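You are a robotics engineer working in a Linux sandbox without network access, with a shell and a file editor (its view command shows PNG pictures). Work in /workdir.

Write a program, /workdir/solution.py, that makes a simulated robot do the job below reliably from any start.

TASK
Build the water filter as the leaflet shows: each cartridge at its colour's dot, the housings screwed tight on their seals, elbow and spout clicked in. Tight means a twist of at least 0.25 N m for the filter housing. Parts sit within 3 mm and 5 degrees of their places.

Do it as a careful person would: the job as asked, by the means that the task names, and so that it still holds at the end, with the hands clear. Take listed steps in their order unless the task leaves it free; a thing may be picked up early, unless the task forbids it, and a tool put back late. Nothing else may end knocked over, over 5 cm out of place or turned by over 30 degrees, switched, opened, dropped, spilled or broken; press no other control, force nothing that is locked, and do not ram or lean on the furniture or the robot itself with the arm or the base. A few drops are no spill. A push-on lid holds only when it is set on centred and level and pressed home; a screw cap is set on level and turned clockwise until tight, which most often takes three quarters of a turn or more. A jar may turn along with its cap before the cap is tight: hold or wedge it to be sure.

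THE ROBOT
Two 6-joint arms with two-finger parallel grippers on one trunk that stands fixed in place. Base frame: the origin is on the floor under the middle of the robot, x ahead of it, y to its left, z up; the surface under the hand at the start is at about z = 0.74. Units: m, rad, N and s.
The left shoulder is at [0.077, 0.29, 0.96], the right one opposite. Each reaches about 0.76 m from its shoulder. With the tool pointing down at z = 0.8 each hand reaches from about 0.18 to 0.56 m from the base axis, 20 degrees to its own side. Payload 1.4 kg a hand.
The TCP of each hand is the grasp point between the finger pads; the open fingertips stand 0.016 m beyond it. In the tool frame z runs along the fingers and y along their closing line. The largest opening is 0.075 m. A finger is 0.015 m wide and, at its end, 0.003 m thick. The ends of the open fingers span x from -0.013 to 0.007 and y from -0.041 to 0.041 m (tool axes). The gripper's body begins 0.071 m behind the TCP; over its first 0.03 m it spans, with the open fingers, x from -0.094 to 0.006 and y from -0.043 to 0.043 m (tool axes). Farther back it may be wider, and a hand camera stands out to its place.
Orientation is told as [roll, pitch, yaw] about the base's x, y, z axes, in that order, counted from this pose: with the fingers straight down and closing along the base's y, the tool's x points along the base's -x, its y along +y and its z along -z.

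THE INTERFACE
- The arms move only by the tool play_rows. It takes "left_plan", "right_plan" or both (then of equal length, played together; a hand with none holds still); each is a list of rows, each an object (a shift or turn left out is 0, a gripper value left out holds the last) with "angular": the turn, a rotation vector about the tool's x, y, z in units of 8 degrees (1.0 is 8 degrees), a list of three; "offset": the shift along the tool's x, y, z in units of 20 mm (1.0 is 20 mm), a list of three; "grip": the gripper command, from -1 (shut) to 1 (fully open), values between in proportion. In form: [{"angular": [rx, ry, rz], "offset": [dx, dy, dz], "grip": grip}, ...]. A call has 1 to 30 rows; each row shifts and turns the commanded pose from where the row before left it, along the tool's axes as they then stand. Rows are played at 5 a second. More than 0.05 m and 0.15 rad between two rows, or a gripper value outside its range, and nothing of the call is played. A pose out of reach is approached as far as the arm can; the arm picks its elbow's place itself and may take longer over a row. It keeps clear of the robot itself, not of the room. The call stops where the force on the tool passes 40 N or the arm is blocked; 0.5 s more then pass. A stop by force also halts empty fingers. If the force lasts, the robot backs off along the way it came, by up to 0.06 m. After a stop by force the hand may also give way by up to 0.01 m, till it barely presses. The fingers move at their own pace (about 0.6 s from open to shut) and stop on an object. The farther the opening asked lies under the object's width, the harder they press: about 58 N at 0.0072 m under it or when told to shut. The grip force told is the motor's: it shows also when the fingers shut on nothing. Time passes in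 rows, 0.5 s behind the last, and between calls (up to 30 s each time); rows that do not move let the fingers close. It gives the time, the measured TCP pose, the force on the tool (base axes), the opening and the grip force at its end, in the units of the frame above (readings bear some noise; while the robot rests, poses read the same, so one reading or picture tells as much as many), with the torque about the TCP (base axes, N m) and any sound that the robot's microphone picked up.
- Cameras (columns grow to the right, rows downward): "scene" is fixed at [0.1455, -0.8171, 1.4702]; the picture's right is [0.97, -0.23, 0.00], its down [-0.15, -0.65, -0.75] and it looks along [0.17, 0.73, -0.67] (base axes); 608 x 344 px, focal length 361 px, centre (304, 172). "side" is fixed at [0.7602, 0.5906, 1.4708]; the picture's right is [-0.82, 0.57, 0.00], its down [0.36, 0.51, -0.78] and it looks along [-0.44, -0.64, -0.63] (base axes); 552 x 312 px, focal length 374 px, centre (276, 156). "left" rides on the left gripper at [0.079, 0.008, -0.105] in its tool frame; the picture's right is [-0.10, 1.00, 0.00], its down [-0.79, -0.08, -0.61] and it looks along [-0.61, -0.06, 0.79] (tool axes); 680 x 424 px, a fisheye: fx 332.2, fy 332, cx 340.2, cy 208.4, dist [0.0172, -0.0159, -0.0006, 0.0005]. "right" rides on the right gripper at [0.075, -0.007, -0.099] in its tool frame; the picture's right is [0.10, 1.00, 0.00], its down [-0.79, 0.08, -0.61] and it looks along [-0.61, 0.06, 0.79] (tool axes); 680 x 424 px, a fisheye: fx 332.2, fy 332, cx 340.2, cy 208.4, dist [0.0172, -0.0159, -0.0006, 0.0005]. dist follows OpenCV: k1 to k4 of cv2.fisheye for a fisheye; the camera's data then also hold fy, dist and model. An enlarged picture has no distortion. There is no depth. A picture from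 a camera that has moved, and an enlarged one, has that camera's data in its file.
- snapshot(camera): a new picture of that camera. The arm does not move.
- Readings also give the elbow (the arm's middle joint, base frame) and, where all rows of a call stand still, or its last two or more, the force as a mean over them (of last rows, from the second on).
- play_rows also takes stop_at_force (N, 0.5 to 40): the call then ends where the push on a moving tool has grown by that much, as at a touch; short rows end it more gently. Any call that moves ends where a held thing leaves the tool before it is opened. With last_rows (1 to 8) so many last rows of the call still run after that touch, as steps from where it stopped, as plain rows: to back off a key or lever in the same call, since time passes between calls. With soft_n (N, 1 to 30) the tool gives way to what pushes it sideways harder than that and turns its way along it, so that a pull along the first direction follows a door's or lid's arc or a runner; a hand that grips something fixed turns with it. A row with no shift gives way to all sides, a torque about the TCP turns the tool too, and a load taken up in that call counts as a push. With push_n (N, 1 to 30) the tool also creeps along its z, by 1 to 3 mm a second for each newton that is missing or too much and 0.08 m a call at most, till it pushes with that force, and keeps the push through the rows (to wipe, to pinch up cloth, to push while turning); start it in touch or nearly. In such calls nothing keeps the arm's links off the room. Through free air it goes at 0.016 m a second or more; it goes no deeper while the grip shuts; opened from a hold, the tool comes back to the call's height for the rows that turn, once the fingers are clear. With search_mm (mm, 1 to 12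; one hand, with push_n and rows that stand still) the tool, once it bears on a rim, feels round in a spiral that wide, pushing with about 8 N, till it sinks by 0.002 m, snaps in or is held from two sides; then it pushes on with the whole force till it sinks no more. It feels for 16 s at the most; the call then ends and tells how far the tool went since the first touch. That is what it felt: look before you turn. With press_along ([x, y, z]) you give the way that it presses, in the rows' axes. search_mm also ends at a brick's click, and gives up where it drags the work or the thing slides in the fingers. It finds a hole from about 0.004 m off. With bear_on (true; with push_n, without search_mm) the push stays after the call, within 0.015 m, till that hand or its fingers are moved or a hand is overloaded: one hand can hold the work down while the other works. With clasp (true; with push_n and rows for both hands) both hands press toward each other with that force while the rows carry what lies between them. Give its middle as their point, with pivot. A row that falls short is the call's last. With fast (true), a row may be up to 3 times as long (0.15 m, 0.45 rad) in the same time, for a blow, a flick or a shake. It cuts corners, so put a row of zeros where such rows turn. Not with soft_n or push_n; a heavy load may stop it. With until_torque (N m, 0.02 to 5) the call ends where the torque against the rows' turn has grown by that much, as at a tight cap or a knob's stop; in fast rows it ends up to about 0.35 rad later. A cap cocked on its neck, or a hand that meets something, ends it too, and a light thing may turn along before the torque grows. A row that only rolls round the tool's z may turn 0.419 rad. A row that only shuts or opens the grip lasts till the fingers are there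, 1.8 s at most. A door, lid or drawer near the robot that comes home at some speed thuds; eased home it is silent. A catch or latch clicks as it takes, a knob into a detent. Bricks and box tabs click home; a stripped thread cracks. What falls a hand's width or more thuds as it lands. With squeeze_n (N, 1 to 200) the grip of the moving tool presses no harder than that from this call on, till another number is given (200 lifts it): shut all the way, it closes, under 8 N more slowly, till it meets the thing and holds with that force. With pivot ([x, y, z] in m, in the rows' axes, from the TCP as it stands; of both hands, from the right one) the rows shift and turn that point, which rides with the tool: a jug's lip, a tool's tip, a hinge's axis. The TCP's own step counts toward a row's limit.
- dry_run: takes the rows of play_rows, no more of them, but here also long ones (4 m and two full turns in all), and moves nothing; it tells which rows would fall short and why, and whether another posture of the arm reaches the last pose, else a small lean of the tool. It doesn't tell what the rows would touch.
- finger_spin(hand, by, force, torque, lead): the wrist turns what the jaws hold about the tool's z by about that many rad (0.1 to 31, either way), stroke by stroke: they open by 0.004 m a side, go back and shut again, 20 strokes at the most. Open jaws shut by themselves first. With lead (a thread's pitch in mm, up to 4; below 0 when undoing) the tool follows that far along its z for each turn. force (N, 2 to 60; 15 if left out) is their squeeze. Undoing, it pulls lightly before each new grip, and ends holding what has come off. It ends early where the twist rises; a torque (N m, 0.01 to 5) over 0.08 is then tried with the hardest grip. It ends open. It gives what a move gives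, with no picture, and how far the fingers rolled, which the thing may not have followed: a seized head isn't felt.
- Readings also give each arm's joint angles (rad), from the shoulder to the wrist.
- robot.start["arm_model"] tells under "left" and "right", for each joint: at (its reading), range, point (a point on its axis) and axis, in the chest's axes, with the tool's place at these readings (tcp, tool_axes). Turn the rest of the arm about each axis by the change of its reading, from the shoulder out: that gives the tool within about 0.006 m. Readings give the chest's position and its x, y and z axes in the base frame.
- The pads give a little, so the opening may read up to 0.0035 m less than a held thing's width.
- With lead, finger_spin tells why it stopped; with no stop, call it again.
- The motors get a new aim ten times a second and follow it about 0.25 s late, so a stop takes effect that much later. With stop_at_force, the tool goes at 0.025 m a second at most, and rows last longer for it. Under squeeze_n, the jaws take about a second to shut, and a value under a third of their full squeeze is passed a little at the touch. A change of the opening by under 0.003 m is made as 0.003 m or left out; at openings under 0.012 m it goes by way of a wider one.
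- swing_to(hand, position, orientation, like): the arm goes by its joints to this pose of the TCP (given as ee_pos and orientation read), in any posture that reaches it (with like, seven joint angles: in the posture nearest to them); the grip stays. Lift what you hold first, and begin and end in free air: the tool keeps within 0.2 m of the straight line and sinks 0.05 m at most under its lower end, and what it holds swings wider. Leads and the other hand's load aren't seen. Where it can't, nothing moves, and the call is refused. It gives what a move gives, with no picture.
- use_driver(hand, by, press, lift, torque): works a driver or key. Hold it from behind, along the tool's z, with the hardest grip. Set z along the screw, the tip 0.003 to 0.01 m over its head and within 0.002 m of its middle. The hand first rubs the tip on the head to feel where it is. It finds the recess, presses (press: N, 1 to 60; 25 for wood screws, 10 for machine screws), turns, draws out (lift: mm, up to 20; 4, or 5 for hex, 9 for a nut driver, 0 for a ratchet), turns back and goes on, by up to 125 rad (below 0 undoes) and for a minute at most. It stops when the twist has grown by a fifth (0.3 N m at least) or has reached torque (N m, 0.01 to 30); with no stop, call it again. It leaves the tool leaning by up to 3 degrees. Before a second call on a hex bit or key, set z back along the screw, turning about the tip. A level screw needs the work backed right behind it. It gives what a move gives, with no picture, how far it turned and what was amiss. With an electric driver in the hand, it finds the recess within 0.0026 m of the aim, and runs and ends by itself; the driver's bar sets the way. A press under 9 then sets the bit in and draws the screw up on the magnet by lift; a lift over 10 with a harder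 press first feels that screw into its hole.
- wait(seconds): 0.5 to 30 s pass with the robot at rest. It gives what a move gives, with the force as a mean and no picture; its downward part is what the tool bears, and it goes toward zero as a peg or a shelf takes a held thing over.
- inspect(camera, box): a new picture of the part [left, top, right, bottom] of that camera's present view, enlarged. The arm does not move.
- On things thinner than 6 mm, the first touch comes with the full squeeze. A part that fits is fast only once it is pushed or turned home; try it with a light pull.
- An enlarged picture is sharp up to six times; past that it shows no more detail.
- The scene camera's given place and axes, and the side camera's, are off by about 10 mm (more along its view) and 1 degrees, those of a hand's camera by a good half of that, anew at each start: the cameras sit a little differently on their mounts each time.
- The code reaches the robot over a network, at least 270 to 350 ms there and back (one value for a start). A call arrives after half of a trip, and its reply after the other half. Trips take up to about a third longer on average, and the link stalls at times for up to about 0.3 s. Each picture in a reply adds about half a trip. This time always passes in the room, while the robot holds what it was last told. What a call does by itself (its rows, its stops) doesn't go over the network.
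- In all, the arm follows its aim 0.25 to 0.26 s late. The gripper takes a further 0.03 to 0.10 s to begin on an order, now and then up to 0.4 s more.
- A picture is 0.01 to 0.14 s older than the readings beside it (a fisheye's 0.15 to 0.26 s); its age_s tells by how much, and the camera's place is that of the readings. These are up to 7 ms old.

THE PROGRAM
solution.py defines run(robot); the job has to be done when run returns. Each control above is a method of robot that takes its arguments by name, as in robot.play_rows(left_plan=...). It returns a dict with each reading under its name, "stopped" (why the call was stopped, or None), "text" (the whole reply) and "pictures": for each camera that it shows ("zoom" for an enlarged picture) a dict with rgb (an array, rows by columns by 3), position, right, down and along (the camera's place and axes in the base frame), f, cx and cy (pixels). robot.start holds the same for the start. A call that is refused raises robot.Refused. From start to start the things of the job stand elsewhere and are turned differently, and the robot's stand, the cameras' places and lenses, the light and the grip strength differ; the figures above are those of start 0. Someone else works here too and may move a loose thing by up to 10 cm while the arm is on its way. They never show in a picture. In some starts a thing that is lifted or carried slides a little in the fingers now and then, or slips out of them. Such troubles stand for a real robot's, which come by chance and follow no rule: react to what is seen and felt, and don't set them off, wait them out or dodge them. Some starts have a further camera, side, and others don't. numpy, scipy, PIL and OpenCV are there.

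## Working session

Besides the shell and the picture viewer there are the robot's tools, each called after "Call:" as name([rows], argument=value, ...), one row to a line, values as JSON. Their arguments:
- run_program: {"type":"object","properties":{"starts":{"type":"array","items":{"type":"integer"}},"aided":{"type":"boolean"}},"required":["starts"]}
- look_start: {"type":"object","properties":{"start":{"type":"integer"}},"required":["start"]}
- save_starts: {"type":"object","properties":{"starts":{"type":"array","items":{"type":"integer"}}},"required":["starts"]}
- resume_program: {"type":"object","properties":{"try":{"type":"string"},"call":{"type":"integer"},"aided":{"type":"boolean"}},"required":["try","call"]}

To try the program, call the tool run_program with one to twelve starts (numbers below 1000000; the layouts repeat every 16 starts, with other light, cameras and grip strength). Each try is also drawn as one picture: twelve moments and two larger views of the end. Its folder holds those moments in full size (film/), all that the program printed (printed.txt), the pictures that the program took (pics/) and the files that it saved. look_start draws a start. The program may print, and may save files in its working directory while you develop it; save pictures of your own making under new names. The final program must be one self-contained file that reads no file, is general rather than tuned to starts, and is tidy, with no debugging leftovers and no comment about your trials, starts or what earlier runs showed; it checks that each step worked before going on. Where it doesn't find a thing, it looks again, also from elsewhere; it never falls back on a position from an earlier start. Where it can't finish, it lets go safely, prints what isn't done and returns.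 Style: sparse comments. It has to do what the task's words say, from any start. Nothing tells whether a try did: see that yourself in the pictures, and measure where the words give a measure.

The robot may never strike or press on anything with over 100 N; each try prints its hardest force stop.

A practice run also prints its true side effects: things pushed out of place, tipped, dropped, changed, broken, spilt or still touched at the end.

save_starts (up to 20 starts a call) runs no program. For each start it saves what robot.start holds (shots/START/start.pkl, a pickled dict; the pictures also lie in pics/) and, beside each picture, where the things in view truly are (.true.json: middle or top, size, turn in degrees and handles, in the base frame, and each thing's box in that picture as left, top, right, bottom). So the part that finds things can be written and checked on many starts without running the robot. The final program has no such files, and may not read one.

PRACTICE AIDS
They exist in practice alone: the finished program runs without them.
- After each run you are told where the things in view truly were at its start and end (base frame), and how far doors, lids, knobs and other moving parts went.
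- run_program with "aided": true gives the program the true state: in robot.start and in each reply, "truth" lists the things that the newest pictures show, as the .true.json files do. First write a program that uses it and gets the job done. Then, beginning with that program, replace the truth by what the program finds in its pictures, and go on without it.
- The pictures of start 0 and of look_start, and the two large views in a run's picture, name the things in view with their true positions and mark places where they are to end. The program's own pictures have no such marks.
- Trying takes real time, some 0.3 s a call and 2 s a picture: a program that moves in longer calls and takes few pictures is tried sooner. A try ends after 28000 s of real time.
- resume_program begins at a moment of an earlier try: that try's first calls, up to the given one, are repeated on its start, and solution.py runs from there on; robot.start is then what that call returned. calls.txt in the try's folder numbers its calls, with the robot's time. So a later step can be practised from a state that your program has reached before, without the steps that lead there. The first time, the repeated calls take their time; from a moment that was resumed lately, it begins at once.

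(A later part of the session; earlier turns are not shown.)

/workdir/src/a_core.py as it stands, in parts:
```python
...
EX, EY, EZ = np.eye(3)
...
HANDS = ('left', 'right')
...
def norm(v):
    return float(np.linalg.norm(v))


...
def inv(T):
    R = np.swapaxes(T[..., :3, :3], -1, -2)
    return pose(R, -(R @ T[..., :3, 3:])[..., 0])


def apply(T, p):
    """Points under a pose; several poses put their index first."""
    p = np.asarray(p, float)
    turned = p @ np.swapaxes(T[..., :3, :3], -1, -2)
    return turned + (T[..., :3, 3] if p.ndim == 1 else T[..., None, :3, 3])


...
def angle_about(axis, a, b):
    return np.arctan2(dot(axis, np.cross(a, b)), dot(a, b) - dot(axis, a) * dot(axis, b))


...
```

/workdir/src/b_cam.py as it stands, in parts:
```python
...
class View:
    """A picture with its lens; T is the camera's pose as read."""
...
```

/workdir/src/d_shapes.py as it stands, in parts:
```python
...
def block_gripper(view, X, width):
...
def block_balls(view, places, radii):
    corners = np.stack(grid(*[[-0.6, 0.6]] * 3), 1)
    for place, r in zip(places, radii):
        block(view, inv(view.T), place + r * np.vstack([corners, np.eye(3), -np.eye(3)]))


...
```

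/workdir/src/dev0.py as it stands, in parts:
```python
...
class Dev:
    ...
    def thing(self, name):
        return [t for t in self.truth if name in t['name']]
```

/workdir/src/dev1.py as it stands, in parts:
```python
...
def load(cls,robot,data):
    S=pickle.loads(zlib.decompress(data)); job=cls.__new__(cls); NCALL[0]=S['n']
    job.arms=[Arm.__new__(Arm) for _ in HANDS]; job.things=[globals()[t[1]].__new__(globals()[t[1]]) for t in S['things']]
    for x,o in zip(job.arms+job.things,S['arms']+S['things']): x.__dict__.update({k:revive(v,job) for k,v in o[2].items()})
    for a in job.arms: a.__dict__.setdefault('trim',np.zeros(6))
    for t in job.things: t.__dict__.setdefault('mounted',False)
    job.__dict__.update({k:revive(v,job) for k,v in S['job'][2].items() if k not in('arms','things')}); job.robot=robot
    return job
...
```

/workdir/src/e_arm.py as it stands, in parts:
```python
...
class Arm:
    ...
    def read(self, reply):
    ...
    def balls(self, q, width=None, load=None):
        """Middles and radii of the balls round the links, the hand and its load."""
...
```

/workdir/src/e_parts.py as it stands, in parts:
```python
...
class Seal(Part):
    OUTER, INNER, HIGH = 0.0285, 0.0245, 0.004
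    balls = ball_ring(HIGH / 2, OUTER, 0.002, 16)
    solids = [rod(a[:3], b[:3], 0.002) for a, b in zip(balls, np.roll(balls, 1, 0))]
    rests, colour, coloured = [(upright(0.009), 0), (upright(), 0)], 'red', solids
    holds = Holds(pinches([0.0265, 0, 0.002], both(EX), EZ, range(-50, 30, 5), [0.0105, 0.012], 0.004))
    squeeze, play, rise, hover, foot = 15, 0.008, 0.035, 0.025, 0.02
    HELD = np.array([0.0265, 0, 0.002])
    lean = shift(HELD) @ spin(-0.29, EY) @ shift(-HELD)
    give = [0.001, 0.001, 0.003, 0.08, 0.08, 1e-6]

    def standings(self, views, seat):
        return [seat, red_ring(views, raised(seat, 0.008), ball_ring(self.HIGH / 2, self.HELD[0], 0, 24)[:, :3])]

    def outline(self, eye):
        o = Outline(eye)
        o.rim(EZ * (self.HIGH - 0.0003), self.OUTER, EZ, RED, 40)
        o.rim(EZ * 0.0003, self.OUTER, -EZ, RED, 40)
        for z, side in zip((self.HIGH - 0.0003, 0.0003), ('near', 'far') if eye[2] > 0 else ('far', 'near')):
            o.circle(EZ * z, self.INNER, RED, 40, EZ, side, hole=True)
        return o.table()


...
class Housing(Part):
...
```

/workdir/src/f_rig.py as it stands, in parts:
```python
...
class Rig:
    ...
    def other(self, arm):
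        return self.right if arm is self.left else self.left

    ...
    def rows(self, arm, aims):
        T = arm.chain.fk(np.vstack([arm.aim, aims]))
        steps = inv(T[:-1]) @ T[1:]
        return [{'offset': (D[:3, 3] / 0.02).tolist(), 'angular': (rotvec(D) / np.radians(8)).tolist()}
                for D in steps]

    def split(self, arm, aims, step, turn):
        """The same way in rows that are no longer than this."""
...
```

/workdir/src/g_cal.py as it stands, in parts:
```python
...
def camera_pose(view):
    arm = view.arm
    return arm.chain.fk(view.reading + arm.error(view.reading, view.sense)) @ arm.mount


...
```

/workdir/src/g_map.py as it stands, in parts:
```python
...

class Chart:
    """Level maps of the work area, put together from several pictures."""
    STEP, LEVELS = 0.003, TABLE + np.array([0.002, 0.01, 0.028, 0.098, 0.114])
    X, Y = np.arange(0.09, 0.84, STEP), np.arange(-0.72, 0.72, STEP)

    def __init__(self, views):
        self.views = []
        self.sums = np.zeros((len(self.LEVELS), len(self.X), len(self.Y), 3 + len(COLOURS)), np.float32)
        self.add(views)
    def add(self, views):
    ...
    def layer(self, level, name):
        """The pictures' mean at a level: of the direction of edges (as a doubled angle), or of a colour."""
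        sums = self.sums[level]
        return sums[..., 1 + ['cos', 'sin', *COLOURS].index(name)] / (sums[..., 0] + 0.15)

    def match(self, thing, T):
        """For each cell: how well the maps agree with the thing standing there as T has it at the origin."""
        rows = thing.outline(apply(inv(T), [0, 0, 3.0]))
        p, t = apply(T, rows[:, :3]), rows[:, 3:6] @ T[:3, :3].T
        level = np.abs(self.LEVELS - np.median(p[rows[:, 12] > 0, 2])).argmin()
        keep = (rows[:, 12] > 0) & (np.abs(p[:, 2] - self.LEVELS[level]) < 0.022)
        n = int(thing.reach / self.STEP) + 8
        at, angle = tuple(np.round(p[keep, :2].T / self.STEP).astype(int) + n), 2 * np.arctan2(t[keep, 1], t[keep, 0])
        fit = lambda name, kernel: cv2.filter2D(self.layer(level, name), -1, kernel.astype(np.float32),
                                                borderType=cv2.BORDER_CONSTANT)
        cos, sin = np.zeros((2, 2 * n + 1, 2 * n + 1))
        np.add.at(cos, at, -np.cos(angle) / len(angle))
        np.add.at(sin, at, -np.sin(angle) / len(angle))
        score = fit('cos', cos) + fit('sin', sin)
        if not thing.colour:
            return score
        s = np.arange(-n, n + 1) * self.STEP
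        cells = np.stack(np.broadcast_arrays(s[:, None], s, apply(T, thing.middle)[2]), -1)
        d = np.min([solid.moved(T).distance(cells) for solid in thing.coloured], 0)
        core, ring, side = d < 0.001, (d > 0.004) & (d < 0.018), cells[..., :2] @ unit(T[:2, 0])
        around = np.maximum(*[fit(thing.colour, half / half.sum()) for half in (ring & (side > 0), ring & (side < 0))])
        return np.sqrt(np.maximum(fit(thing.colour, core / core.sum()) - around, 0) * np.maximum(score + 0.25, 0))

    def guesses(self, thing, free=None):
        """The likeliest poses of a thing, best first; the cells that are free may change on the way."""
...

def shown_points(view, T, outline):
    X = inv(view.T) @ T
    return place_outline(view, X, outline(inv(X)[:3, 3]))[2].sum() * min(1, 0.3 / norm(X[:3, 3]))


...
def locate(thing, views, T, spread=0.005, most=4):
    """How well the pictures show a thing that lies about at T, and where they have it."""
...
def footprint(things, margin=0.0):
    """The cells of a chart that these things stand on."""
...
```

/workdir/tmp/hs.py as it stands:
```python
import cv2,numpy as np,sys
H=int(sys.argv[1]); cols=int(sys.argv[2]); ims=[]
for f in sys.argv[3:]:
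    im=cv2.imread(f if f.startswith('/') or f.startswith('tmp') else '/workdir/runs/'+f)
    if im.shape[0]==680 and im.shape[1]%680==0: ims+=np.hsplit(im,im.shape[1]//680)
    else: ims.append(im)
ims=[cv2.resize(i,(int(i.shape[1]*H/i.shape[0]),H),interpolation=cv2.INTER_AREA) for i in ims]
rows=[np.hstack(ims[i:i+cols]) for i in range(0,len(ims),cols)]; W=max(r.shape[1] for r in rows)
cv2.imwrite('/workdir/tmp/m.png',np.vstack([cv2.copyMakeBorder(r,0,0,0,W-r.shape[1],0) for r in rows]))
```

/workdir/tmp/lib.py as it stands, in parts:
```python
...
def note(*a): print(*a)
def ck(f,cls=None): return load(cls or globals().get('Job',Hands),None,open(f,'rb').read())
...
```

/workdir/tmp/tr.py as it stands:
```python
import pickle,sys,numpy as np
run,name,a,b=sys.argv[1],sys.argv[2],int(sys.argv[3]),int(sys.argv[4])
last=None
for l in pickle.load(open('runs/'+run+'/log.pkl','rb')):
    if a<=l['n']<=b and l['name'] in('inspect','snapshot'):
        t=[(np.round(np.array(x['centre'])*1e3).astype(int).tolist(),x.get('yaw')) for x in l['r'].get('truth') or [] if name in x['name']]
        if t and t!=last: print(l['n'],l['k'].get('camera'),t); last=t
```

```bash
cd /workdir && sed -i 's/= 15, 0.008, 0.035/= 15, 0.013, 0.035/' src/e_parts.py && python tmp/tr.py 048_start48 seal 174 290 | cut -c1-150 | tail -12; grep "look over seal" runs/048_start48/note.txt | cut -c1-120;  python tmp/hs.py 400 4 048_start48/f268_gauge.jpg  048_start48/film/03*.png 048_start48/film/04*.png
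```

```text
175 left [([221, 34, 751], -86.0), ([527, -19, 1106], -99.0), ([568, 73, 772], 150.0)]
185 left [([221, 34, 751], -86.0), ([385, -60, 742], 27.0), ([568, 73, 772], 150.0)]
268 left [([221, 34, 751], -86.0), ([385, -62, 767], 29.0), ([568, 73, 772], 150.0)]
271 left [([221, 34, 751], -86.0), ([574, 166, 801], 75.0), ([568, 73, 772], 150.0)]
273 right [([221, 34, 751], -86.0), ([574, 166, 800], 75.0), ([568, 73, 772], 150.0)]
282 left [([221, 34, 751], -86.0), ([576, 165, 772], 75.0), ([568, 73, 772], 150.0)]
[201] look over seal 0.96 [0.9469 3.188  0.     0.     0.     0.1685]
[201] look over seal 0.93 [ 0.3141  0.1241  0.      0.      0.     -0.0365]
[227] look over seal 0.91 [0.9551 0.6302 0.     0.     0.     0.0776]
[227] look over seal 0.95 [ 0.2809 -0.4055  0.      0.      0.     -0.0407]
[258] look over seal 0.02 [-0.3024 -0.7069  0.      0.      0.     -0.0012]
[258] look over seal 0.92 [ 0.308   0.8051  0.      0.      0.     -0.0247][ WARN:0@0.015] global loadsave.cpp:275 findDecoder imread_('/workdir/runs/048_start48/film/03*.png'): can't open/read file: check file path/integrity
Traceback (most recent call last):
  File "/workdir/tmp/hs.py", line 5, in <module>
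    if im.shape[0]==680 and im.shape[1]%680==0: ims+=np.hsplit(im,im.shape[1]//680)
       ^^^^^^^^
AttributeError: 'NoneType' object has no attribute 'shape'
```

View /workdir/tmp/m.png

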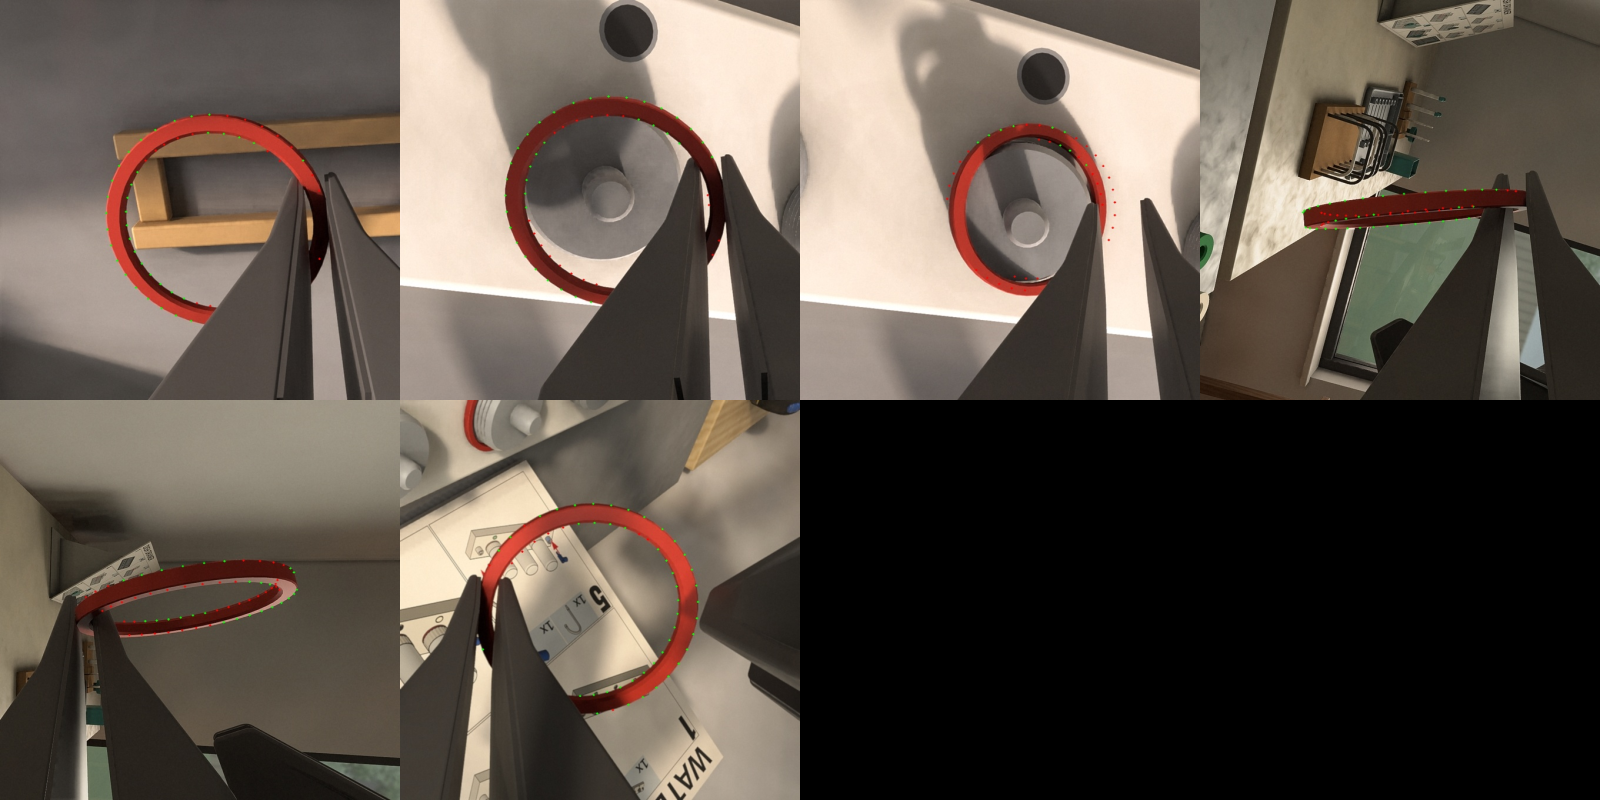

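```bash
cd /workdir && cat src/b_cam.py | sed -n '1,79p'; sed -n '/^def camera_pose/,/^$/p' src/g_cal.py; ls runs/048_start62/pics | head -8; ls runs/048_start62/pics | wc -l; cat runs/048_start62/pics/$(ls runs/048_start62/pics | grep json | sed -n 6p)| tr -d ' \n' | cut -c1-600; ls runs/048_start62/ck*
```

```text
# ---------------------------------------------------------------- pictures

class View:
    """A picture with its lens; T is the camera's pose as read."""

    def __init__(self, pic):
        self.rgb = np.asarray(pic['rgb'])
        self.h, self.w = self.rgb.shape[:2]
        self.f = np.array([pic['f'], pic.get('fy', pic['f'])], float)
        self.c = np.array([pic['cx'], pic['cy']], float) - 0.5
        self.k = np.array(pic['dist'], float) if pic.get('model') == 'fisheye' else None
        R = np.array([pic['right'], pic['down'], pic['along']], float).T
        self.T = pose(Rotation.from_matrix(R).as_matrix(), pic['position'])
        self.zoom = max(1.0, self.f[0] / 332) if self.k is None else 1.0
        self.blocked = np.full((self.h, self.w), 9.0, np.float16)

    @property
    @lru_cache(4)
    def soft(self):
        return cv2.GaussianBlur(self.rgb.astype(np.float32), (0, 0), 0.7)

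    def slopes(self, blur):
        img = cv2.GaussianBlur(self.soft, (0, 0), blur)
        gx, gy = (cv2.Sobel(img, cv2.CV_32F, a, 1 - a, scale=blur / 4) for a in (1, 0))
        return gx, gy, img @ np.float32(LIGHT)

    def edges(self):
        """The strength of sharp edges round each pixel, as a tensor of their directions."""
        gx, gy = (cv2.Sobel(self.soft, cv2.CV_32F, a, 1 - a, scale=0.25) for a in (1, 0))
        tensor = np.dstack([each @ np.float32(LIGHT) for each in (gx * gx, gx * gy, gy * gy)])
        size = tensor[..., 0] + tensor[..., 2] + 1e-6
        sharp = np.sqrt(size) - cv2.erode(np.sqrt(size), np.ones((5, 5), np.uint8))
        worth = ramp(sharp / (0.7 + self.grain() + 0.01 * self.soft @ np.float32(LIGHT)), 0.6, 2.5)
        return cv2.GaussianBlur(tensor * (worth / size)[..., None], (0, 0), 1.5)

    @lru_cache(4)
    def grain(self):
        step = self.soft[::5, 2:] - self.soft[::5, :-2]
        return float(np.sqrt(np.median((step * step).mean(-1))))

    def clear(self, uv, depth):
        """Whether points lie in the picture and nothing known stands before them."""
        u, v = np.round(uv[..., 0]).astype(int), np.round(uv[..., 1]).astype(int)
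        ok = (u > 2) & (v > 2) & (u < self.w - 3) & (v < self.h - 3)
        if self.k is not None:
            ok &= lengths(uv - self.c) < 1.06 * self.f[0]
        return ok & (depth < self.blocked[np.clip(v, 0, self.h - 1), np.clip(u, 0, self.w - 1)])

    def bend(self, th):
        t = th * th
        return th * (1 + t * (self.k[0] + t * (self.k[1] + t * (self.k[2] + t * self.k[3]))))

    def pixel(self, p):
        """Pixels of points in the camera's frame."""
        if self.k is None:
            return self.c + self.f * p[..., :2] / np.maximum(p[..., 2:], 1e-4)
        r = np.hypot(p[..., 0], p[..., 1]) + 1e-12
        th = np.arctan2(r, p[..., 2])
        d = np.where(th < 1.4, self.bend(np.minimum(th, 1.4)), 3.0)
        return self.c + self.f * p[..., :2] * (d / r)[..., None]

    def ray(self, uv):
        m = (np.asarray(uv, float) - self.c) / self.f
        if self.k is None:
            return unit(np.concatenate([m, np.ones_like(m[..., :1])], -1))
        d = lengths(m)[..., None] + 1e-12
        th = d.copy()
        for _ in range(6):
            th = th + (d - self.bend(th))
        return np.concatenate([m / d * np.sin(th), np.cos(th)], -1)

    def project(self, p):
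        return self.pixel(apply(inv(self.T), p))

    def on_plane(self, uv, z):
        d = self.ray(uv) @ self.T[:3, :3].T
        return self.T[:3, 3] + d * (z - self.T[2, 3]) / np.minimum(d[..., 2:], -1e-3)
def camera_pose(view):
    arm = view.arm
    return arm.chain.fk(view.reading + arm.error(view.reading, view.sense)) @ arm.mount

000_left.json
000_left.png
000_right.json
000_right.png
000_scene.json
000_scene.png
000_side.json
000_side.png
720
{"position":[0.3139,0.0708,1.0657],"right":[0.0822,-0.9839,0.1586],"down":[-0.9873,-0.0586,0.1476],"along":[-0.1359,-0.1687,-0.9763],"f":332.2,"cx":340.2,"cy":208.4,"fy":332.0,"dist":[0.0172,-0.0159,-0.0006,0.0005],"model":"fisheye","age_s":0.174}
runs/048_start62/ck0787.pkl
```

```bash
cd /workdir && sed -n '1,270p' src/c_edge.py
```

```text
# ---------------------------------------------------------------- outlines

ANY = np.zeros(3)
LIGHT = np.ones(3) / 3
DARK = -LIGHT
RED = np.array([0.8, -1.3, 0.5])
GREEN = np.array([-0.6, 1.0, -0.4])
BLUE = np.array([-0.7, -0.3, 1.0])
WOOD = np.array([-0.4, 1.4, -1.0])


class Outline:
    """Edge points of a shape: place, tangent, outward way, and the tint of the inner side.

    Faint edges (of chrome or clear plastic) are known by being the outermost sharp ones.
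    """

    def __init__(self, eye):
        self.eye, self.parts, self.solids, self.faint = np.asarray(eye, float), [], [], False

    def add(self, p, tangent, out, tint, keep=True):
        p = np.atleast_2d(p)
        cols = [np.broadcast_to(a, p.shape) for a in (p, tangent, out, tint)]
        keep = np.broadcast_to(keep, len(p))[:, None]
        self.parts.append(np.hstack(cols + [keep, np.full((len(p), 1), self.faint)]))

    def circle(self, c, r, tint, n=24, axis=EZ, side=None, hole=False):
        """side: 'near' or 'far' keeps the half that does or doesn't face the eye."""
        u = unit(np.cross(axis, EY if abs(axis[1]) < 0.9 else EX))
        a = (np.arange(n)[:, None] + 0.5) * 2 * np.pi / n
        out = np.cos(a) * u + np.sin(a) * np.cross(axis, u)
        p = np.asarray(c) + r * out
        facing = np.sum(unit(self.eye - p) * out, 1)
        keep = {None: True, 'near': facing > 0, 'far': facing <= 0}[side]
        tangent = np.cross(axis, out)
        self.add(p, tangent, -out if hole else out, tint, keep)
        return p, out, facing

    def flanks(self, a, b, r, tint, n=6):
        a, b = np.asarray(a, float), np.asarray(b, float)
        axis = unit(b - a)
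        e = self.eye - a
        e = e - axis * (axis @ e)
        c = min(r / (norm(e) + 1e-9), 1.0)
        t = (np.arange(n)[:, None] + 0.5) / n
        for s in (1, -1):
            out = c * unit(e) + s * np.sqrt(1 - c * c) * np.cross(axis, unit(e))
            self.add(a + t * (b - a) + r * out, axis, out, tint, c < 1)

    def rim(self, c, r, axis, tint, n=24, inner=None):
        """The end of a cylinder, axis outward: its outline, and with inner the edge before its face."""
        axis = np.asarray(axis, float)
        seen = (self.eye - c) @ axis > 0
        p, out, facing = self.circle(c, r, tint, n, axis, 'far' if seen else 'near')
        if not seen:
            self.parts[-1][:, 6:9] = unit(out + axis)
        if inner is not None:
            self.add(p, np.cross(axis, out), out, inner, seen & (facing > 0))

    def lathe(self, foot, profile, tint, n, creases=()):
        """A convex upright body from its rings (radius, height), upward; creases: rings that show before its faces."""
        rings = np.vstack([profile, [0, profile[-1][1]]])
        faces = np.vstack([[0, -1], np.diff(rings, axis=0)[:, ::-1] * [1, -1]])
        for k, (r, z) in enumerate(profile):
            p, out, _ = self.circle(foot + EZ * z, r, tint, n)
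            below, above = (unit(a * out + b * EZ) for a, b in faces[k:k + 2])
            sees_below, sees_above = dot(below, self.eye - p) > 0, dot(above, self.eye - p) > 0
            self.parts[-1][:, 6:9], self.parts[-1][:, 12] = unit(below + above), sees_below != sees_above
            if k in creases:
                self.add(p, np.cross(EZ, out), out, ANY, sees_below & sees_above)

    def solid(self, a, b, r):
        self.solids.append((np.asarray(a, float), np.asarray(b, float), r))

    def table(self):
        rows = np.vstack(self.parts)
        for a, b, r in self.solids:
            rows[hidden(rows[:, :3], self.eye, a, b, r), 12] = 0
        return rows


def hidden(p, eye, a, b, r):
    """Whether the cylinder from a to b lies between the points and the eye."""
    length = norm(b - a)
    axis = (b - a) / length
    o, d = p - a, eye - p
    oz, dz = o @ axis, d @ axis
    o, d = o - oz[:, None] * axis, d - dz[:, None] * axis
    A, B, C = (d * d).sum(1) + 1e-12, (o * d).sum(1), (o * o).sum(1) - r * r
    root = np.sqrt(np.maximum(B * B - A * C, 0))
    dz = np.where(abs(dz) < 1e-9, 1e-9, dz)
    z0, z1 = -oz / dz, (length - oz) / dz
    lo = np.maximum(np.maximum((-B - root) / A, np.minimum(z0, z1)), 0)
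    hi = np.minimum(np.minimum((-B + root) / A, np.maximum(z0, z1)), 1)
    return hi - lo > 0.004


def sample(img, uv):
    uv = np.asarray(uv, np.float32)
    flat = uv.reshape(-1, 2)
    pad = -len(flat) % 1024
    grid = np.vstack([flat, np.zeros((pad, 2), np.float32)]).reshape(-1, 1024, 2)
    got = cv2.remap(img, grid[..., 0], grid[..., 1], cv2.INTER_LINEAR, borderMode=cv2.BORDER_REPLICATE)
    return got.reshape(-1, *img.shape[2:])[:len(flat)].reshape(uv.shape[:-1] + img.shape[2:])


def place_outline(view, X, rows):
    """Pixels and outward normals of an outline whose shape stands at X in the camera's frame."""
    p = apply(X, rows[:, :3])
    uv = view.pixel(p)
    t = unit(view.pixel(p + 1e-4 * rows[:, 3:6] @ X[:3, :3].T) - uv)
    n = np.stack([t[:, 1], -t[:, 0]], 1)
    out = view.pixel(p + 1e-4 * rows[:, 6:9] @ X[:3, :3].T) - uv
    n *= np.where((n * out).sum(1) < 0, -1, 1)[:, None]
    ok = (rows[:, 12] > 0) & (p[:, 2] > 0.02) & view.clear(uv, lengths(p))
    return uv, n, ok


def contrast(step, level, tint):
    """Strength of a colour step (inner minus outer), in the sense that the tint asks for."""
    plain = np.abs(tint).sum(-1) == 0
    return np.where(plain, np.sqrt((step * step).mean(-1)), (step * tint).sum(-1)) / (level + 25)


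def edge_peaks(view, uv, n, rows, reach):
    """Edges along each point's normal, in half pixels: their exact shifts, and their worth from 0 to 1."""
    half = int(2 * reach) + 15
    s = np.arange(-half, half + 1) / 2
    t = np.stack([-n[:, 1], n[:, 0]], 1)
    line = uv[:, None] + s[None, :, None] * n[:, None]
    along = (-1.5, 0, 1.5) if view.zoom < 2 else (-3, -1.5, 0, 1.5, 3)
    prof = sum(sample(view.soft, line + k * t[:, None]) for k in along) / len(along)
    step, s = prof[:, :-4] - prof[:, 4:], s[2:-2]
    level = (prof[:, :-4] + prof[:, 4:]).mean(-1) / 2
    g = contrast(step, level, rows[:, None, 9:12])
    raw, worth = g * (level + 25), 0.8 * ramp(g, 0.015, 0.07) + 0.2 * ramp(g, 0.07, 0.25)
    faint = rows[:, 13] > 0
    if faint.any():
        sharp = raw[faint] - minimum_filter1d(raw[faint], 15, axis=1)
        beyond = np.roll(maximum_filter1d(sharp, 9, axis=1), -9, axis=1)
        noise = 0.5 + 0.6 * view.grain()
        worth[faint] = ramp(sharp / noise, 0.8, 2.5) * (1 - 0.7 * ramp(beyond / (noise + 0.15 * sharp), 1, 2))
    a, b, c = raw[:, 11:-13], raw[:, 12:-12], raw[:, 13:-11]
    fine = np.clip(0.5 * (a - c) / np.minimum(a - 2 * b + c, -1e-6), -0.5, 0.5)
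    return s[12:-12] + 0.5 * fine, worth[:, 12:-12] * (b >= a) * (b >= c)


def best_edges(shifts, worth, expected, reach):
    i = (worth * np.exp(-0.7 * ((shifts - expected) / reach) ** 2)).argmax(1)
    return shifts[np.arange(len(i)), i], worth[np.arange(len(i)), i]


def best_motion(worth, J, reach, rng):
    """The parameter step, in prior deviations, under which most points come to lie on edges."""
    _, size, ways = np.linalg.svd(J / np.sqrt(len(J)), full_matrices=False)
    ways, size = ways[size > 0.15], size[size > 0.15]
    moves, index = (2 * J @ ways.T).astype(np.float32), np.arange(len(J))
    width = worth.shape[1]
    mean, root = np.zeros(len(ways)), np.diag(np.minimum(1, 0.5 * reach / size))
    for blur in np.geomspace(max(reach / 6, 1), 0.7, 6):
        near = np.exp(-0.5 * (np.arange(-int(5 * blur), int(5 * blur) + 1) / (2 * blur)) ** 2)
        padded = np.pad(worth, ((0, 0), (len(near) // 2,) * 2)).astype(np.float32)
        table = np.max([padded[:, k:k + width] * w for k, w in enumerate(near)], 0)
        table[:, [0, -1]] = 0
        u = mean + rng.normal(size=(700, len(ways))) @ root.T
        at = np.clip(u.astype(np.float32) @ moves.T + width / 2, 0, width - 1).astype(int)
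        best = u[np.argsort(0.004 * dot(u, u) - table[index, at].mean(1))[:25]]
        mean = best[:12].mean(0)
        root = np.linalg.cholesky(np.atleast_2d(np.cov(best.T)) + np.diag(np.minimum(0.4 * blur / size, 0.3) ** 2))
    return best[:3].mean(0) @ ways


def edge_scores(view, uv, n, tint, blur):
    """How well each outline point lies on an edge, from 0 to 1."""
    gx, gy, level = view.slopes(blur)
    step = -(sample(gx, uv) * n[..., :1] + sample(gy, uv) * n[..., 1:])
    return np.clip(contrast(step, sample(level, uv), tint), -0.05, 0.15) / 0.15


class Fit:
    """Parameters x that lay outlines on pictures.

    terms: (view, outline for an eye, the shape's pose in the camera's frame for x);
    spread: the prior deviation of each parameter from zero.
    """

    def __init__(self, terms, spread, x=None):
        self.terms, self.spread = terms, np.asarray(spread, float)
        self.x = np.zeros(len(self.spread)) if x is None else np.array(x, float)
        self.info = np.zeros((len(self.x),) * 2)
        self.share, self.count = 0.0, 0

    def outlines(self):
        for view, shape, place in self.terms:
            X = place(self.x)
            rows = shape(inv(X)[:3, 3])
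            uv, n, ok = place_outline(view, X, rows)
            yield view, place, rows[ok], uv[ok], n[ok]

    def misses(self, view, place, p, uv, n):
        """How far points lie beyond their marks, and how that changes with the parameters."""
        h = np.minimum(self.spread, 0.01) * 0.01
        X = np.array([place(self.x + d) for d in np.vstack([0 * h, np.diag(h)])])
        r = dot(view.pixel(apply(X, p)) - uv, n)
        return r[0], (r[1:] - r[0]).T / h

    def solve(self, marks, scale, move=True):
        r, J = (np.concatenate(each) for each in zip(*(self.misses(*mark[:-1]) for mark in marks)))
        weight = np.concatenate([mark[-1] for mark in marks])
        dx = np.zeros_like(self.x)
        for s in scale * np.array([2.0, 1.5, 1.0, 1.0, 1.0, 1.0] * move):
            w = weight / (1 + ((r + J @ dx) / s) ** 2) ** 2 / 1.5 ** 2
            self.info = J.T @ (J * w[:, None])
            dx = -np.linalg.solve(self.info + np.diag(self.spread ** -2), J.T @ (w * r) + self.x / self.spread ** 2)
        self.x = self.x + dx
        return r + J @ dx, weight

    def coarse(self, reach, blur=2.0, together=False):
        """Shifts the outline over each picture to where it lies on the most edges."""
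        s = np.arange(-reach, reach + 1e-6, blur)
        shifts = np.stack(grid(s, s), 1)
        seen = [item for item in self.outlines() if len(item[2]) >= 8]
        scores = [edge_scores(view, uv + view.zoom * shifts[:, None], n, rows[:, 9:12], blur * view.zoom).mean(1)
                  * (1 - 0.2 * dot(shifts, shifts) / reach ** 2) for view, _, rows, uv, n in seen]
        if together:
            scores = [np.mean(scores, 0)] * len(seen)
        if seen:
            self.solve([(view, place, rows[:, :3], uv + view.zoom * shifts[score.argmax()], n, np.ones(len(rows)))
                        for (view, place, rows, uv, n), score in zip(seen, scores)], 3.0)
        return self

    def search(self, reach):
        """Tries many poses in each picture, up to about this many pixels off."""
        marks, rng = [], np.random.default_rng(0)
        for view, place, rows, uv, n in self.outlines():
            if len(rows) >= 8:
                shifts, worth = edge_peaks(view, uv, n, rows, reach * view.zoom)
                J = self.misses(view, place, rows[:, :3], uv, n)[1] * self.spread
                expected = J @ best_motion(worth, J, reach * view.zoom, rng)
                d, weight = best_edges(shifts, worth, expected[:, None], 1.5)
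                marks.append((view, place, rows[:, :3], uv + d[:, None] * n, n, weight * (np.abs(d - expected) < 3)))
        if marks:
            self.solve(marks, 0.5 * reach)
            self.solve(marks, 2.0)
        return self

    def marks(self, reach):
        for view, place, rows, uv, n in self.outlines():
            if len(rows) >= 4:
                far = reach * view.zoom ** 0.5
                d, weight = best_edges(*edge_peaks(view, uv, n, rows, far), 0, far)
                yield view, place, rows[:, :3], uv + d[:, None] * n, n, weight

    def refine(self, reaches=(6, 4, 3, 2, 2)):
        """Draws the outlines onto the nearest edges; a last reach of 0 only counts the points that lie on one."""
        self.share, self.count = 0.0, 0
        for reach in reaches:
            marks = list(self.marks(reach or 2))
            if not marks:
                return self
            r, weight = self.solve(marks, max(0.3 * reach, 0.7), reach > 0)
        self.count = len(r)
        self.share = float(np.mean(np.minimum(2 * weight, 1) * (np.abs(r) < 1.2)))
        return self

    @property
    def worth(self):
        return self.share * self.count ** 0.25
```

```bash
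cd /workdir && ls runs/048_start62/pics | sed -n '9,16p' | tr '\n' ' '; cat >> tmp/lib.py <<'E'
def views_from(run,c,a,b,kinds=('snapshot',)):
    """the hand pictures of calls a..b, posed with c's calibration"""
    from PIL import Image
    files=sorted(f for f in glob.glob(run+'/pics/*.png') if not f.split('/')[-1].startswith('000')); out=[]; k=0
    sense={h:np.zeros(6) for h in HANDS}; last={}
    keepstate=[(x.reading,x.width,x.trim,x.torque) for x in c.arms]
    for l in pickle.load(open(run+'/log.pkl','rb')):
        if l['name'] not in('snapshot','inspect'): continue
        f=files[k]; k+=1
        if not(a<=l['n']<=b) or l['name'] not in kinds or l['k']['camera'] not in HANDS: continue
        pic=json.load(open(f[:-4]+'.json')); pic['rgb']=np.array(Image.open(f).convert('RGB'))
        for x in c.arms: x.trim=np.zeros(6); x.torque=np.zeros(6)
        arm=getattr(c,l['k']['camera']); v=View(pic)
        rd=LASTREAD(run,l['n'])
        for x in c.arms: x.read(rd)
        v.arm,v.reading,v.sense,v.width,v.n,v.truth=arm,arm.reading,np.zeros(6),arm.width,l['n'],l['r'].get('truth')
        v.T=camera_pose(v); block_gripper(v,inv(arm.mount),arm.width); o=c.other(arm); block_gripper(v,inv(v.T)@o.T,o.width)
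        P,R=o.balls(o.q,load=np.zeros((0,4))); block_balls(v,P[R>.014],R[R>.014]); out.append(v)
    for x,s in zip(c.arms,keepstate): x.reading,x.width,x.trim,x.torque=s
    return out
_L={}
def LASTREAD(run,n):
    if run not in _L: _L[run]=pickle.load(open(run+'/log.pkl','rb'))
    return [l['r'] for l in _L[run] if l['n']<=n and 'left_ee_pos' in l['r']][-1]
E
cat > tmp/t.py <<'E'
exec(open('/workdir/tmp/lib.py').read())
run='runs/048_start62'; c=ck(run+'/ck0787.pkl')
print([(h.T[:3,3] if h.T is None else apply(h.T,h.middle)) if h.T is not None else None for h in c.housings])
V=views_from(run,c,0,80); print(len(V))
ch=Chart(V)
im=lambda x:np.clip(x*255,0,255).astype(np.uint8)
e=np.hypot(ch.layer(2,'cos'),ch.layer(2,'sin'))
cv2.imwrite('tmp/m.png',cv2.resize(np.vstack([im(ch.layer(2,'clear')),im(e*2)])[::-1,::-1],None,fx=2,fy=2))
for score,g in islice(ch.guesses(c.housings[0]),14):
    share,T=locate(c.housings[0],V,g); print(round(score,2),apply(g,c.housings[0].middle),round(share,2),apply(T,c.housings[0].middle),T[:3,2])
E
python tmp/t.py
```

```text
002_left.json 002_left.png 005_left.json 005_left.png 009_left.json 009_left.png 011_left.json 011_left.png [array([0.5105, 0.2342, 0.7694]), array([0.4184, 0.3756, 0.7694]), None]
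30
0.37 [0.51   0.237  0.7694] 0.82 [0.5088 0.2351 0.7694] [ 0.8035 -0.5951 -0.012 ]
0.36 [0.528 0.225 0.768] 0.42 [0.5231 0.224  0.768 ] [-0.8002  0.5996 -0.012 ]
0.35 [0.666  0.7013 0.7985] 0.25 [0.6608 0.7018 0.7985] [ 0. -0. -1.]
0.33 [0.228  0.528  0.7694] 0.21 [0.2334 0.5198 0.7694] [-0.0097 -0.9999 -0.012 ]
0.33 [0.69   0.0683 0.7985] 0.28 [0.6841 0.0704 0.7985] [ 0. -0. -1.]
0.32 [0.231 0.51  0.768] 0.17 [0.2306 0.5086 0.768 ] [-0.0002  0.9999 -0.012 ]
0.3 [ 0.546  -0.1463  0.7985] 0.23 [ 0.5623 -0.135   0.7985] [0. 0. 1.]
0.3 [0.417  0.378  0.7694] 0.8 [0.4185 0.3764 0.7694] [-0.967  -0.2546 -0.012 ]
0.3 [0.225  0.5437 0.7985] 0.19 [0.2331 0.5438 0.7985] [0. 0. 1.]
0.3 [0.396 0.372 0.768] 0.41 [0.4002 0.3713 0.768 ] [ 0.9635  0.2674 -0.012 ]
0.29 [ 0.198  -0.1133  0.7985] 0.14 [ 0.1994 -0.1142  0.7985] [0. 0. 1.]
0.29 [0.654  0.1673 0.7985] 0.16 [0.6477 0.1586 0.7985] [ 0. -0. -1.]
0.29 [ 0.198  -0.045   0.7694] 0.27 [ 0.2044 -0.0505  0.7694] [-0.0389 -0.9992 -0.012 ]
0.28 [0.219  0.093  0.7694] 0.29 [0.2208 0.0927 0.7694] [-0.0213 -0.9997 -0.012 ]
```

View /workdir/tmp/m.png

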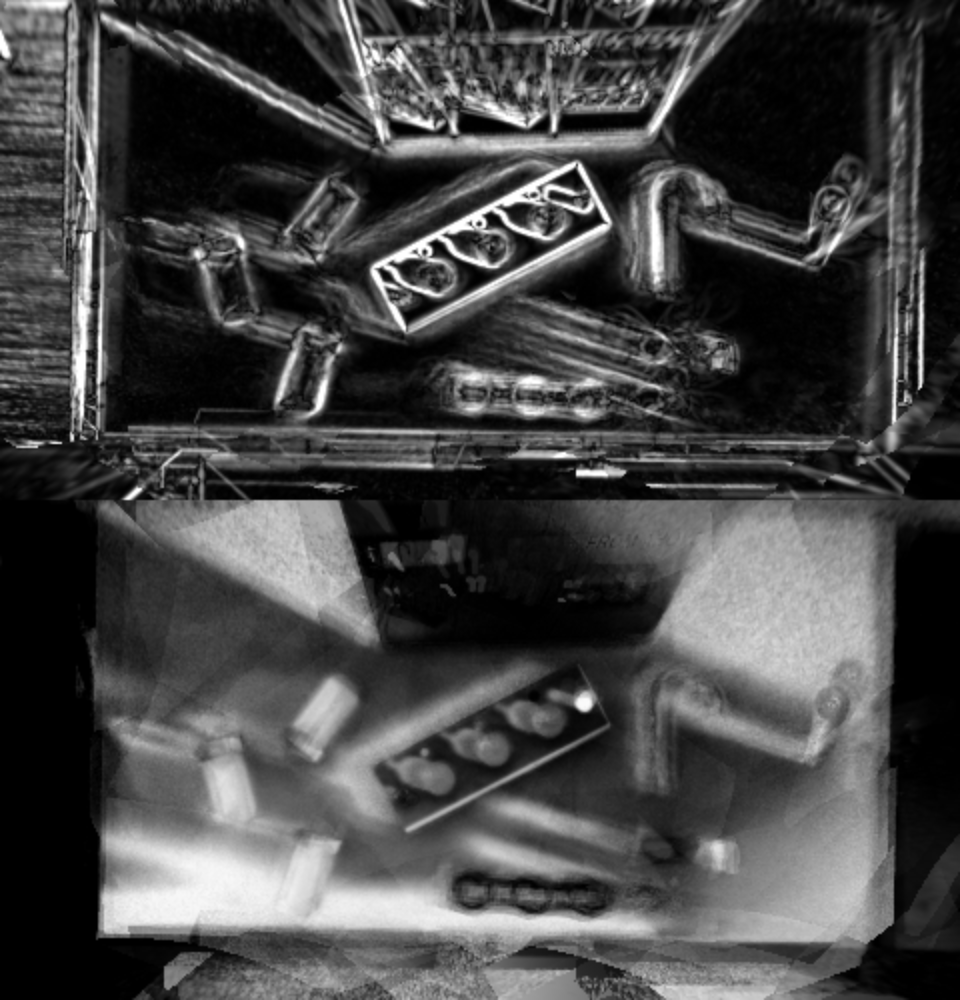

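```bash
cd /workdir && cat > tmp/mkch.py <<'E'
exec(open('/workdir/tmp/lib.py').read())
import os
os.makedirs('tmp/ch',exist_ok=True)
for run in sorted(glob.glob('runs/04[68]_start*'))[int(sys.argv[1])::2]:
    try:
        c=ck(sorted(glob.glob(run+'/ck*'))[0]); log=pickle.load(open(run+'/log.pkl','rb'))
    except Exception as e: print(run,e); continue
    m=[int(l.split(']')[0][1:]) for l in open(run+'/note.txt') if 'missing' in l or 'CHECKPOINT' in l][0]
    V=views_from(run,c,0,m); ch=Chart(V)
    th={}
    for v in V:
        for t in v.truth or []: th[t['name'],tuple(t['centre'])]=t
    pickle.dump((run,m,ch.sums.astype(np.float16),list(th.values())),open('tmp/ch/'+run[5:]+'.pkl','wb')); print(run,len(V),flush=True)
E
python tmp/mkch.py 0 > tmp/o1 2>&1 & python tmp/mkch.py 1 > tmp/o2 2>&1; wait; cat tmp/o1 tmp/o2 | cut -c1-100 | tr '\n' ';'
```

```text
runs/046_start32 20;runs/046_start34 list index out of range;runs/046_start36 19;runs/046_start38 list index out of range;runs/046_start40 list index out of range;runs/046_start42 [Errno 2] No such file or directory: 'runs/046_start42/log.pkl';runs/048_start48 21;runs/048_start50 21;runs/048_start52 18;Traceback (most recent call last):;  File "/workdir/tmp/mkch.py", line 8, in <module>;    m=[int(l.split(']')[0][1:]) for l in open(run+'/note.txt') if 'missing' in l or 'CHECKPOINT' in ;       ~~~^^^^^^^^^^^^^^^^^^^^^;ValueError: invalid literal for int() with base 10: "   raise Trouble('not found: ' + ', '.join(t.na;runs/046_start33 list index out of range;runs/046_start35 22;runs/046_start37 list index out of range;runs/046_start39 [Errno 2] No such file or directory: 'runs/046_start39/log.pkl';runs/046_start41 list index out of range;runs/046_start43 23;runs/048_start49 20;runs/048_start51 21;runs/048_start53 22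;runs/048_start56 23;runs/048_start60 27;runs/048_start63 21;
```

```bash
cd /workdir && sed -i "s/if 'missing' in l or 'CHECKPOINT' in l\]/if l[0]=='[' and ('missing' in l or 'CHECKPOINT' in l)]/; s/^    try:$/    if os.path.exists('tmp\/ch\/'+run[5:]+'.pkl'): continue\n    try:/" tmp/mkch.py; python tmp/mkch.py 0 2>&1 | grep 048; cat > tmp/ev.py <<'E'
exec(open('/workdir/tmp/lib.py').read())
import inspect
src=open('src/g_map.py').read()
def mk(expr):
    s=src[src.index('class Chart'):src.index('def shown_points')]
    s=s.replace('return np.sqrt(np.maximum(fit(thing.colour, core / core.sum()) - around, 0) * np.maximum(score + 0.25, 0))','tint=fit(thing.colour, core / core.sum()) - around; return '+expr)
    d=dict(globals()); exec(s,d); return d['Chart']
EXPR=sys.argv[1:]
for f in sorted(glob.glob('tmp/ch/*.pkl')):
    run,m,sums,th=pickle.load(open(f,'rb')); c=ck(sorted(glob.glob(run+'/ck*'))[0])
    H=[np.array(t['centre']) for t in th if 'housing' in t['name']]
    line=run[-2:]
    for e in EXPR:
        C=mk(e); ch=C.__new__(C); ch.sums=sums.astype(np.float32)
        known=[t for t in [c.base,c.leaflet,*c.cartridges,*c.seals,c.elbow] if t.T is not None]
        free=~footprint(known,.008)&(ch.X[:,None]>.16)&(np.abs(ch.Y)<.66); ranks=[]; left=list(H)
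        for k,(s,g) in enumerate(islice(ch.guesses(c.housings[0],free),30)):
            p=apply(g,c.housings[0].middle); d=[norm((p-h)[:2]) for h in left]
            if min(d)<.014 and abs(p[2]-left[np.argmin(d)][2])<.01:
                left.pop(np.argmin(d)); ranks.append((k,round(s,2))); x=Housing('x'); x.T=g; free[footprint([x],.012)]=False
                if not left: break
        line+=' | %-12s'%(' '.join(str(k) for k,s in ranks)+' X'*len(left))
    print(line,flush=True)
E
python tmp/ev.py 'np.sqrt(np.maximum(tint,0)*np.maximum(score+.25,0))' 'score' > tmp/o1 2>&1 & python tmp/ev.py 'score*(0.3+np.clip(tint,-.1,.3))' 'score+0.5*np.minimum(tint,.25)' > tmp/o2 2>&1; wait; paste tmp/o1 tmp/o2
```

```text
runs/048_start54 20
runs/048_start58 23
runs/048_start62 20
32 | 0 2 3        |  X X X      	32 | 0 4 8        | 0 2 3       
35 | 0 1 3        | 4 X X       	35 | 0 1 23       | 0 1 4       
36 | 2 4 6        |  X X X      	36 | 1 9 X        | 1 2 10      
43 | 0 1 3        | 6 X X       	43 | 0 X X        | 0 7 X       
48 | 5 19 X       | 26 X X      	48 | 1 8 9        | 2 9 11      
49 | 0 1 3        | 4 9 X       	49 | 1 2 4        | 1 2 4       
50 | 0 1 X        | 0 X X       	50 | 0 3 X        | 0 3 X       
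51 | 0 1 3        | 12 X X      	51 | 0 5 X        | 0 3 X       
52 | 0 2 8        |  X X X      	52 | 1 24 X       | 0 4 8       
53 | 0 3 X        |  X X X      	53 | 0 1 2        | 0 1 2       
54 | 0 1 3        |  X X X      	54 | 6 X X        | 3 11 X      
56 | 0 4 8        |  X X X      	56 | 3 6 26       | 4 5 12      
58 | 0 1 X        |  X X X      	58 | 1 X X        | 0 12 X      
60 | 0 1 2        |  X X X      	60 | 4 7 26       | 1 2 10      
62 | 0 8 X        | 22 X X      	62 | 0 11 X       | 0 5 X       
63 | 0 2 6        |  X X X      	63 | 1 19 X       | 1 6 X       
```

```bash
cd /workdir && cat > tmp/ev.py <<'E'
exec(open('/workdir/tmp/lib.py').read())
src=open('src/g_map.py').read()
def mk(expr):
    s=src[src.index('class Chart'):src.index('def shown_points')]
    a=s.index('        cos, sin = np.zeros'); b=s.index('        if not thing.colour')
    s=s[:a]+'''        out = rows[keep, 6:9] @ T[:3, :3].T
        side = np.round(angle_about(EZ, T[:3, 0] if abs(T[2, 0]) < 0.7 else T[:3, 2], out) / (np.pi / 2)) % 4
        scores = []
        for k in np.unique(side):
            cos, sin = np.zeros((2, 2 * n + 1, 2 * n + 1))
            np.add.at(cos, at, -np.cos(angle) * (side == k) / (side == k).sum())
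            np.add.at(sin, at, -np.sin(angle) * (side == k) / (side == k).sum())
            scores.append(fit('cos', cos) + fit('sin', sin))
        S=np.sort(scores,0); score=S.mean(0); geo=np.prod(np.clip(S,0.01,0.3),0)**(1/len(S))
'''+s[b:]
    s=s.replace('return np.sqrt(np.maximum(fit(thing.colour, core / core.sum()) - around, 0) * np.maximum(score + 0.25, 0))','tint=fit(thing.colour, core / core.sum()) - around; return '+expr)
    d=dict(globals()); exec(s,d); return d['Chart']
EXPR=sys.argv[1:]
for f in sorted(glob.glob('tmp/ch/*.pkl')):
    run,m,sums,th=pickle.load(open(f,'rb')); c=ck(sorted(glob.glob(run+'/ck*'))[0])
    H=[np.array(t['centre']) for t in th if 'housing' in t['name']]
    line=run[-2:]
    for e in EXPR:
        C=mk(e); ch=C.__new__(C); ch.sums=sums.astype(np.float32)
        known=[t for t in [c.base,c.leaflet,*c.cartridges,*c.seals,c.elbow] if t.T is not None]
        free=~footprint(known,.008)&(ch.X[:,None]>.16)&(np.abs(ch.Y)<.66); ranks=[]; left=list(H); bad=[]
        for k,(s,g) in enumerate(islice(ch.guesses(c.housings[0],free),30)):
            p=apply(g,c.housings[0].middle); d=[norm((p-h)[:2]) for h in left]
            if min(d)<.02 and abs(p[2]-left[np.argmin(d)][2])<.01:
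                left.pop(np.argmin(d)); ranks.append((k,round(s,2))); x=Housing('x'); x.T=g; free[footprint([x],.012)]=False
                if not left: break
            else: bad.append(np.round(p*100).astype(int).tolist())
        line+=' | %-12s'%(' '.join(str(k) for k,s in ranks)+' X'*len(left))
    print(line,str(bad[:3]).replace(' ',''),flush=True)
E
python tmp/ev.py 'geo' > tmp/o1 2>&1 & python tmp/ev.py 'geo*(0.3+np.clip(tint,-.1,.3))' > tmp/o2 2>&1; wait; paste tmp/o1 tmp/o2
```

```text
32 |  X X X       [[21,5,80],[77,62,77],[66,0,80]]	32 | 1 X X        [[77,62,77],[22,-5,80],[29,11,80]]
35 | 4 X X        [[34,-4,77],[59,2,77],[26,-9,80]]	35 | 1 6 24       [[23,24,77],[34,-4,77],[59,2,77]]
36 |  X X X       [[46,29,80],[58,-11,80],[57,17,77]]	36 | 10 15 X      [[57,17,77],[57,17,77],[58,4,77]]
43 | 17 X X       [[43,36,80],[31,10,80],[62,20,80]]	43 | 1 4 18       [[24,28,77],[65,16,80],[43,35,80]]
48 |  X X X       [[21,5,80],[36,38,80],[47,10,77]]	48 | 4 19 X       [[66,0,80],[36,38,80],[66,11,80]]
49 | 9 21 X       [[67,11,80],[65,3,80],[64,21,80]]	49 | 0 1 6        [[66,21,80],[31,43,80],[65,3,80]]
50 | 0 23 X       [[27,-1,80],[20,-27,77],[19,-27,77]]	50 | 0 1 X        [[23,-59,77],[20,22,80],[20,-27,77]]
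51 | 9 19 X       [[47,32,80],[33,-5,77],[24,8,80]]	51 | 1 3 15       [[23,25,77],[47,31,80],[33,-5,77]]
52 |  X X X       [[35,-11,80],[64,21,80],[35,7,80]]	52 | 0 18 X       [[58,3,77],[58,3,77],[64,21,80]]
53 | 15 X X       [[32,2,80],[64,-16,77],[31,-17,80]]	53 | 1 5 8        [[64,-16,77],[72,4,80],[32,2,80]]
54 |  X X X       [[55,63,77],[77,37,80],[38,14,80]]	54 | 5 6 X        [[55,63,77],[43,-1,77],[71,12,80]]
56 | 18 21 X      [[51,-56,80],[71,-2,80],[73,19,80]]	56 | 2 3 X        [[51,-56,80],[73,19,80],[63,4,77]]
58 |  X X X       [[54,29,80],[42,12,80],[40,-5,80]]	58 | 14 26 X      [[67,8,77],[49,8,77],[40,57,77]]
60 | 26 X X       [[32,1,80],[52,-57,80],[65,-6,77]]	60 | 2 7 16       [[52,-57,80],[67,-26,77],[67,-10,77]]
62 | 4 29 X       [[25,1,80],[24,-8,80],[47,39,80]]	62 | 0 1 3        [[47,39,80]]
63 |  X X X       [[26,-1,80],[27,-19,80],[44,38,80]]	63 | 9 X X        [[49,-14,77],[49,-6,77],[49,-7,77]]
```

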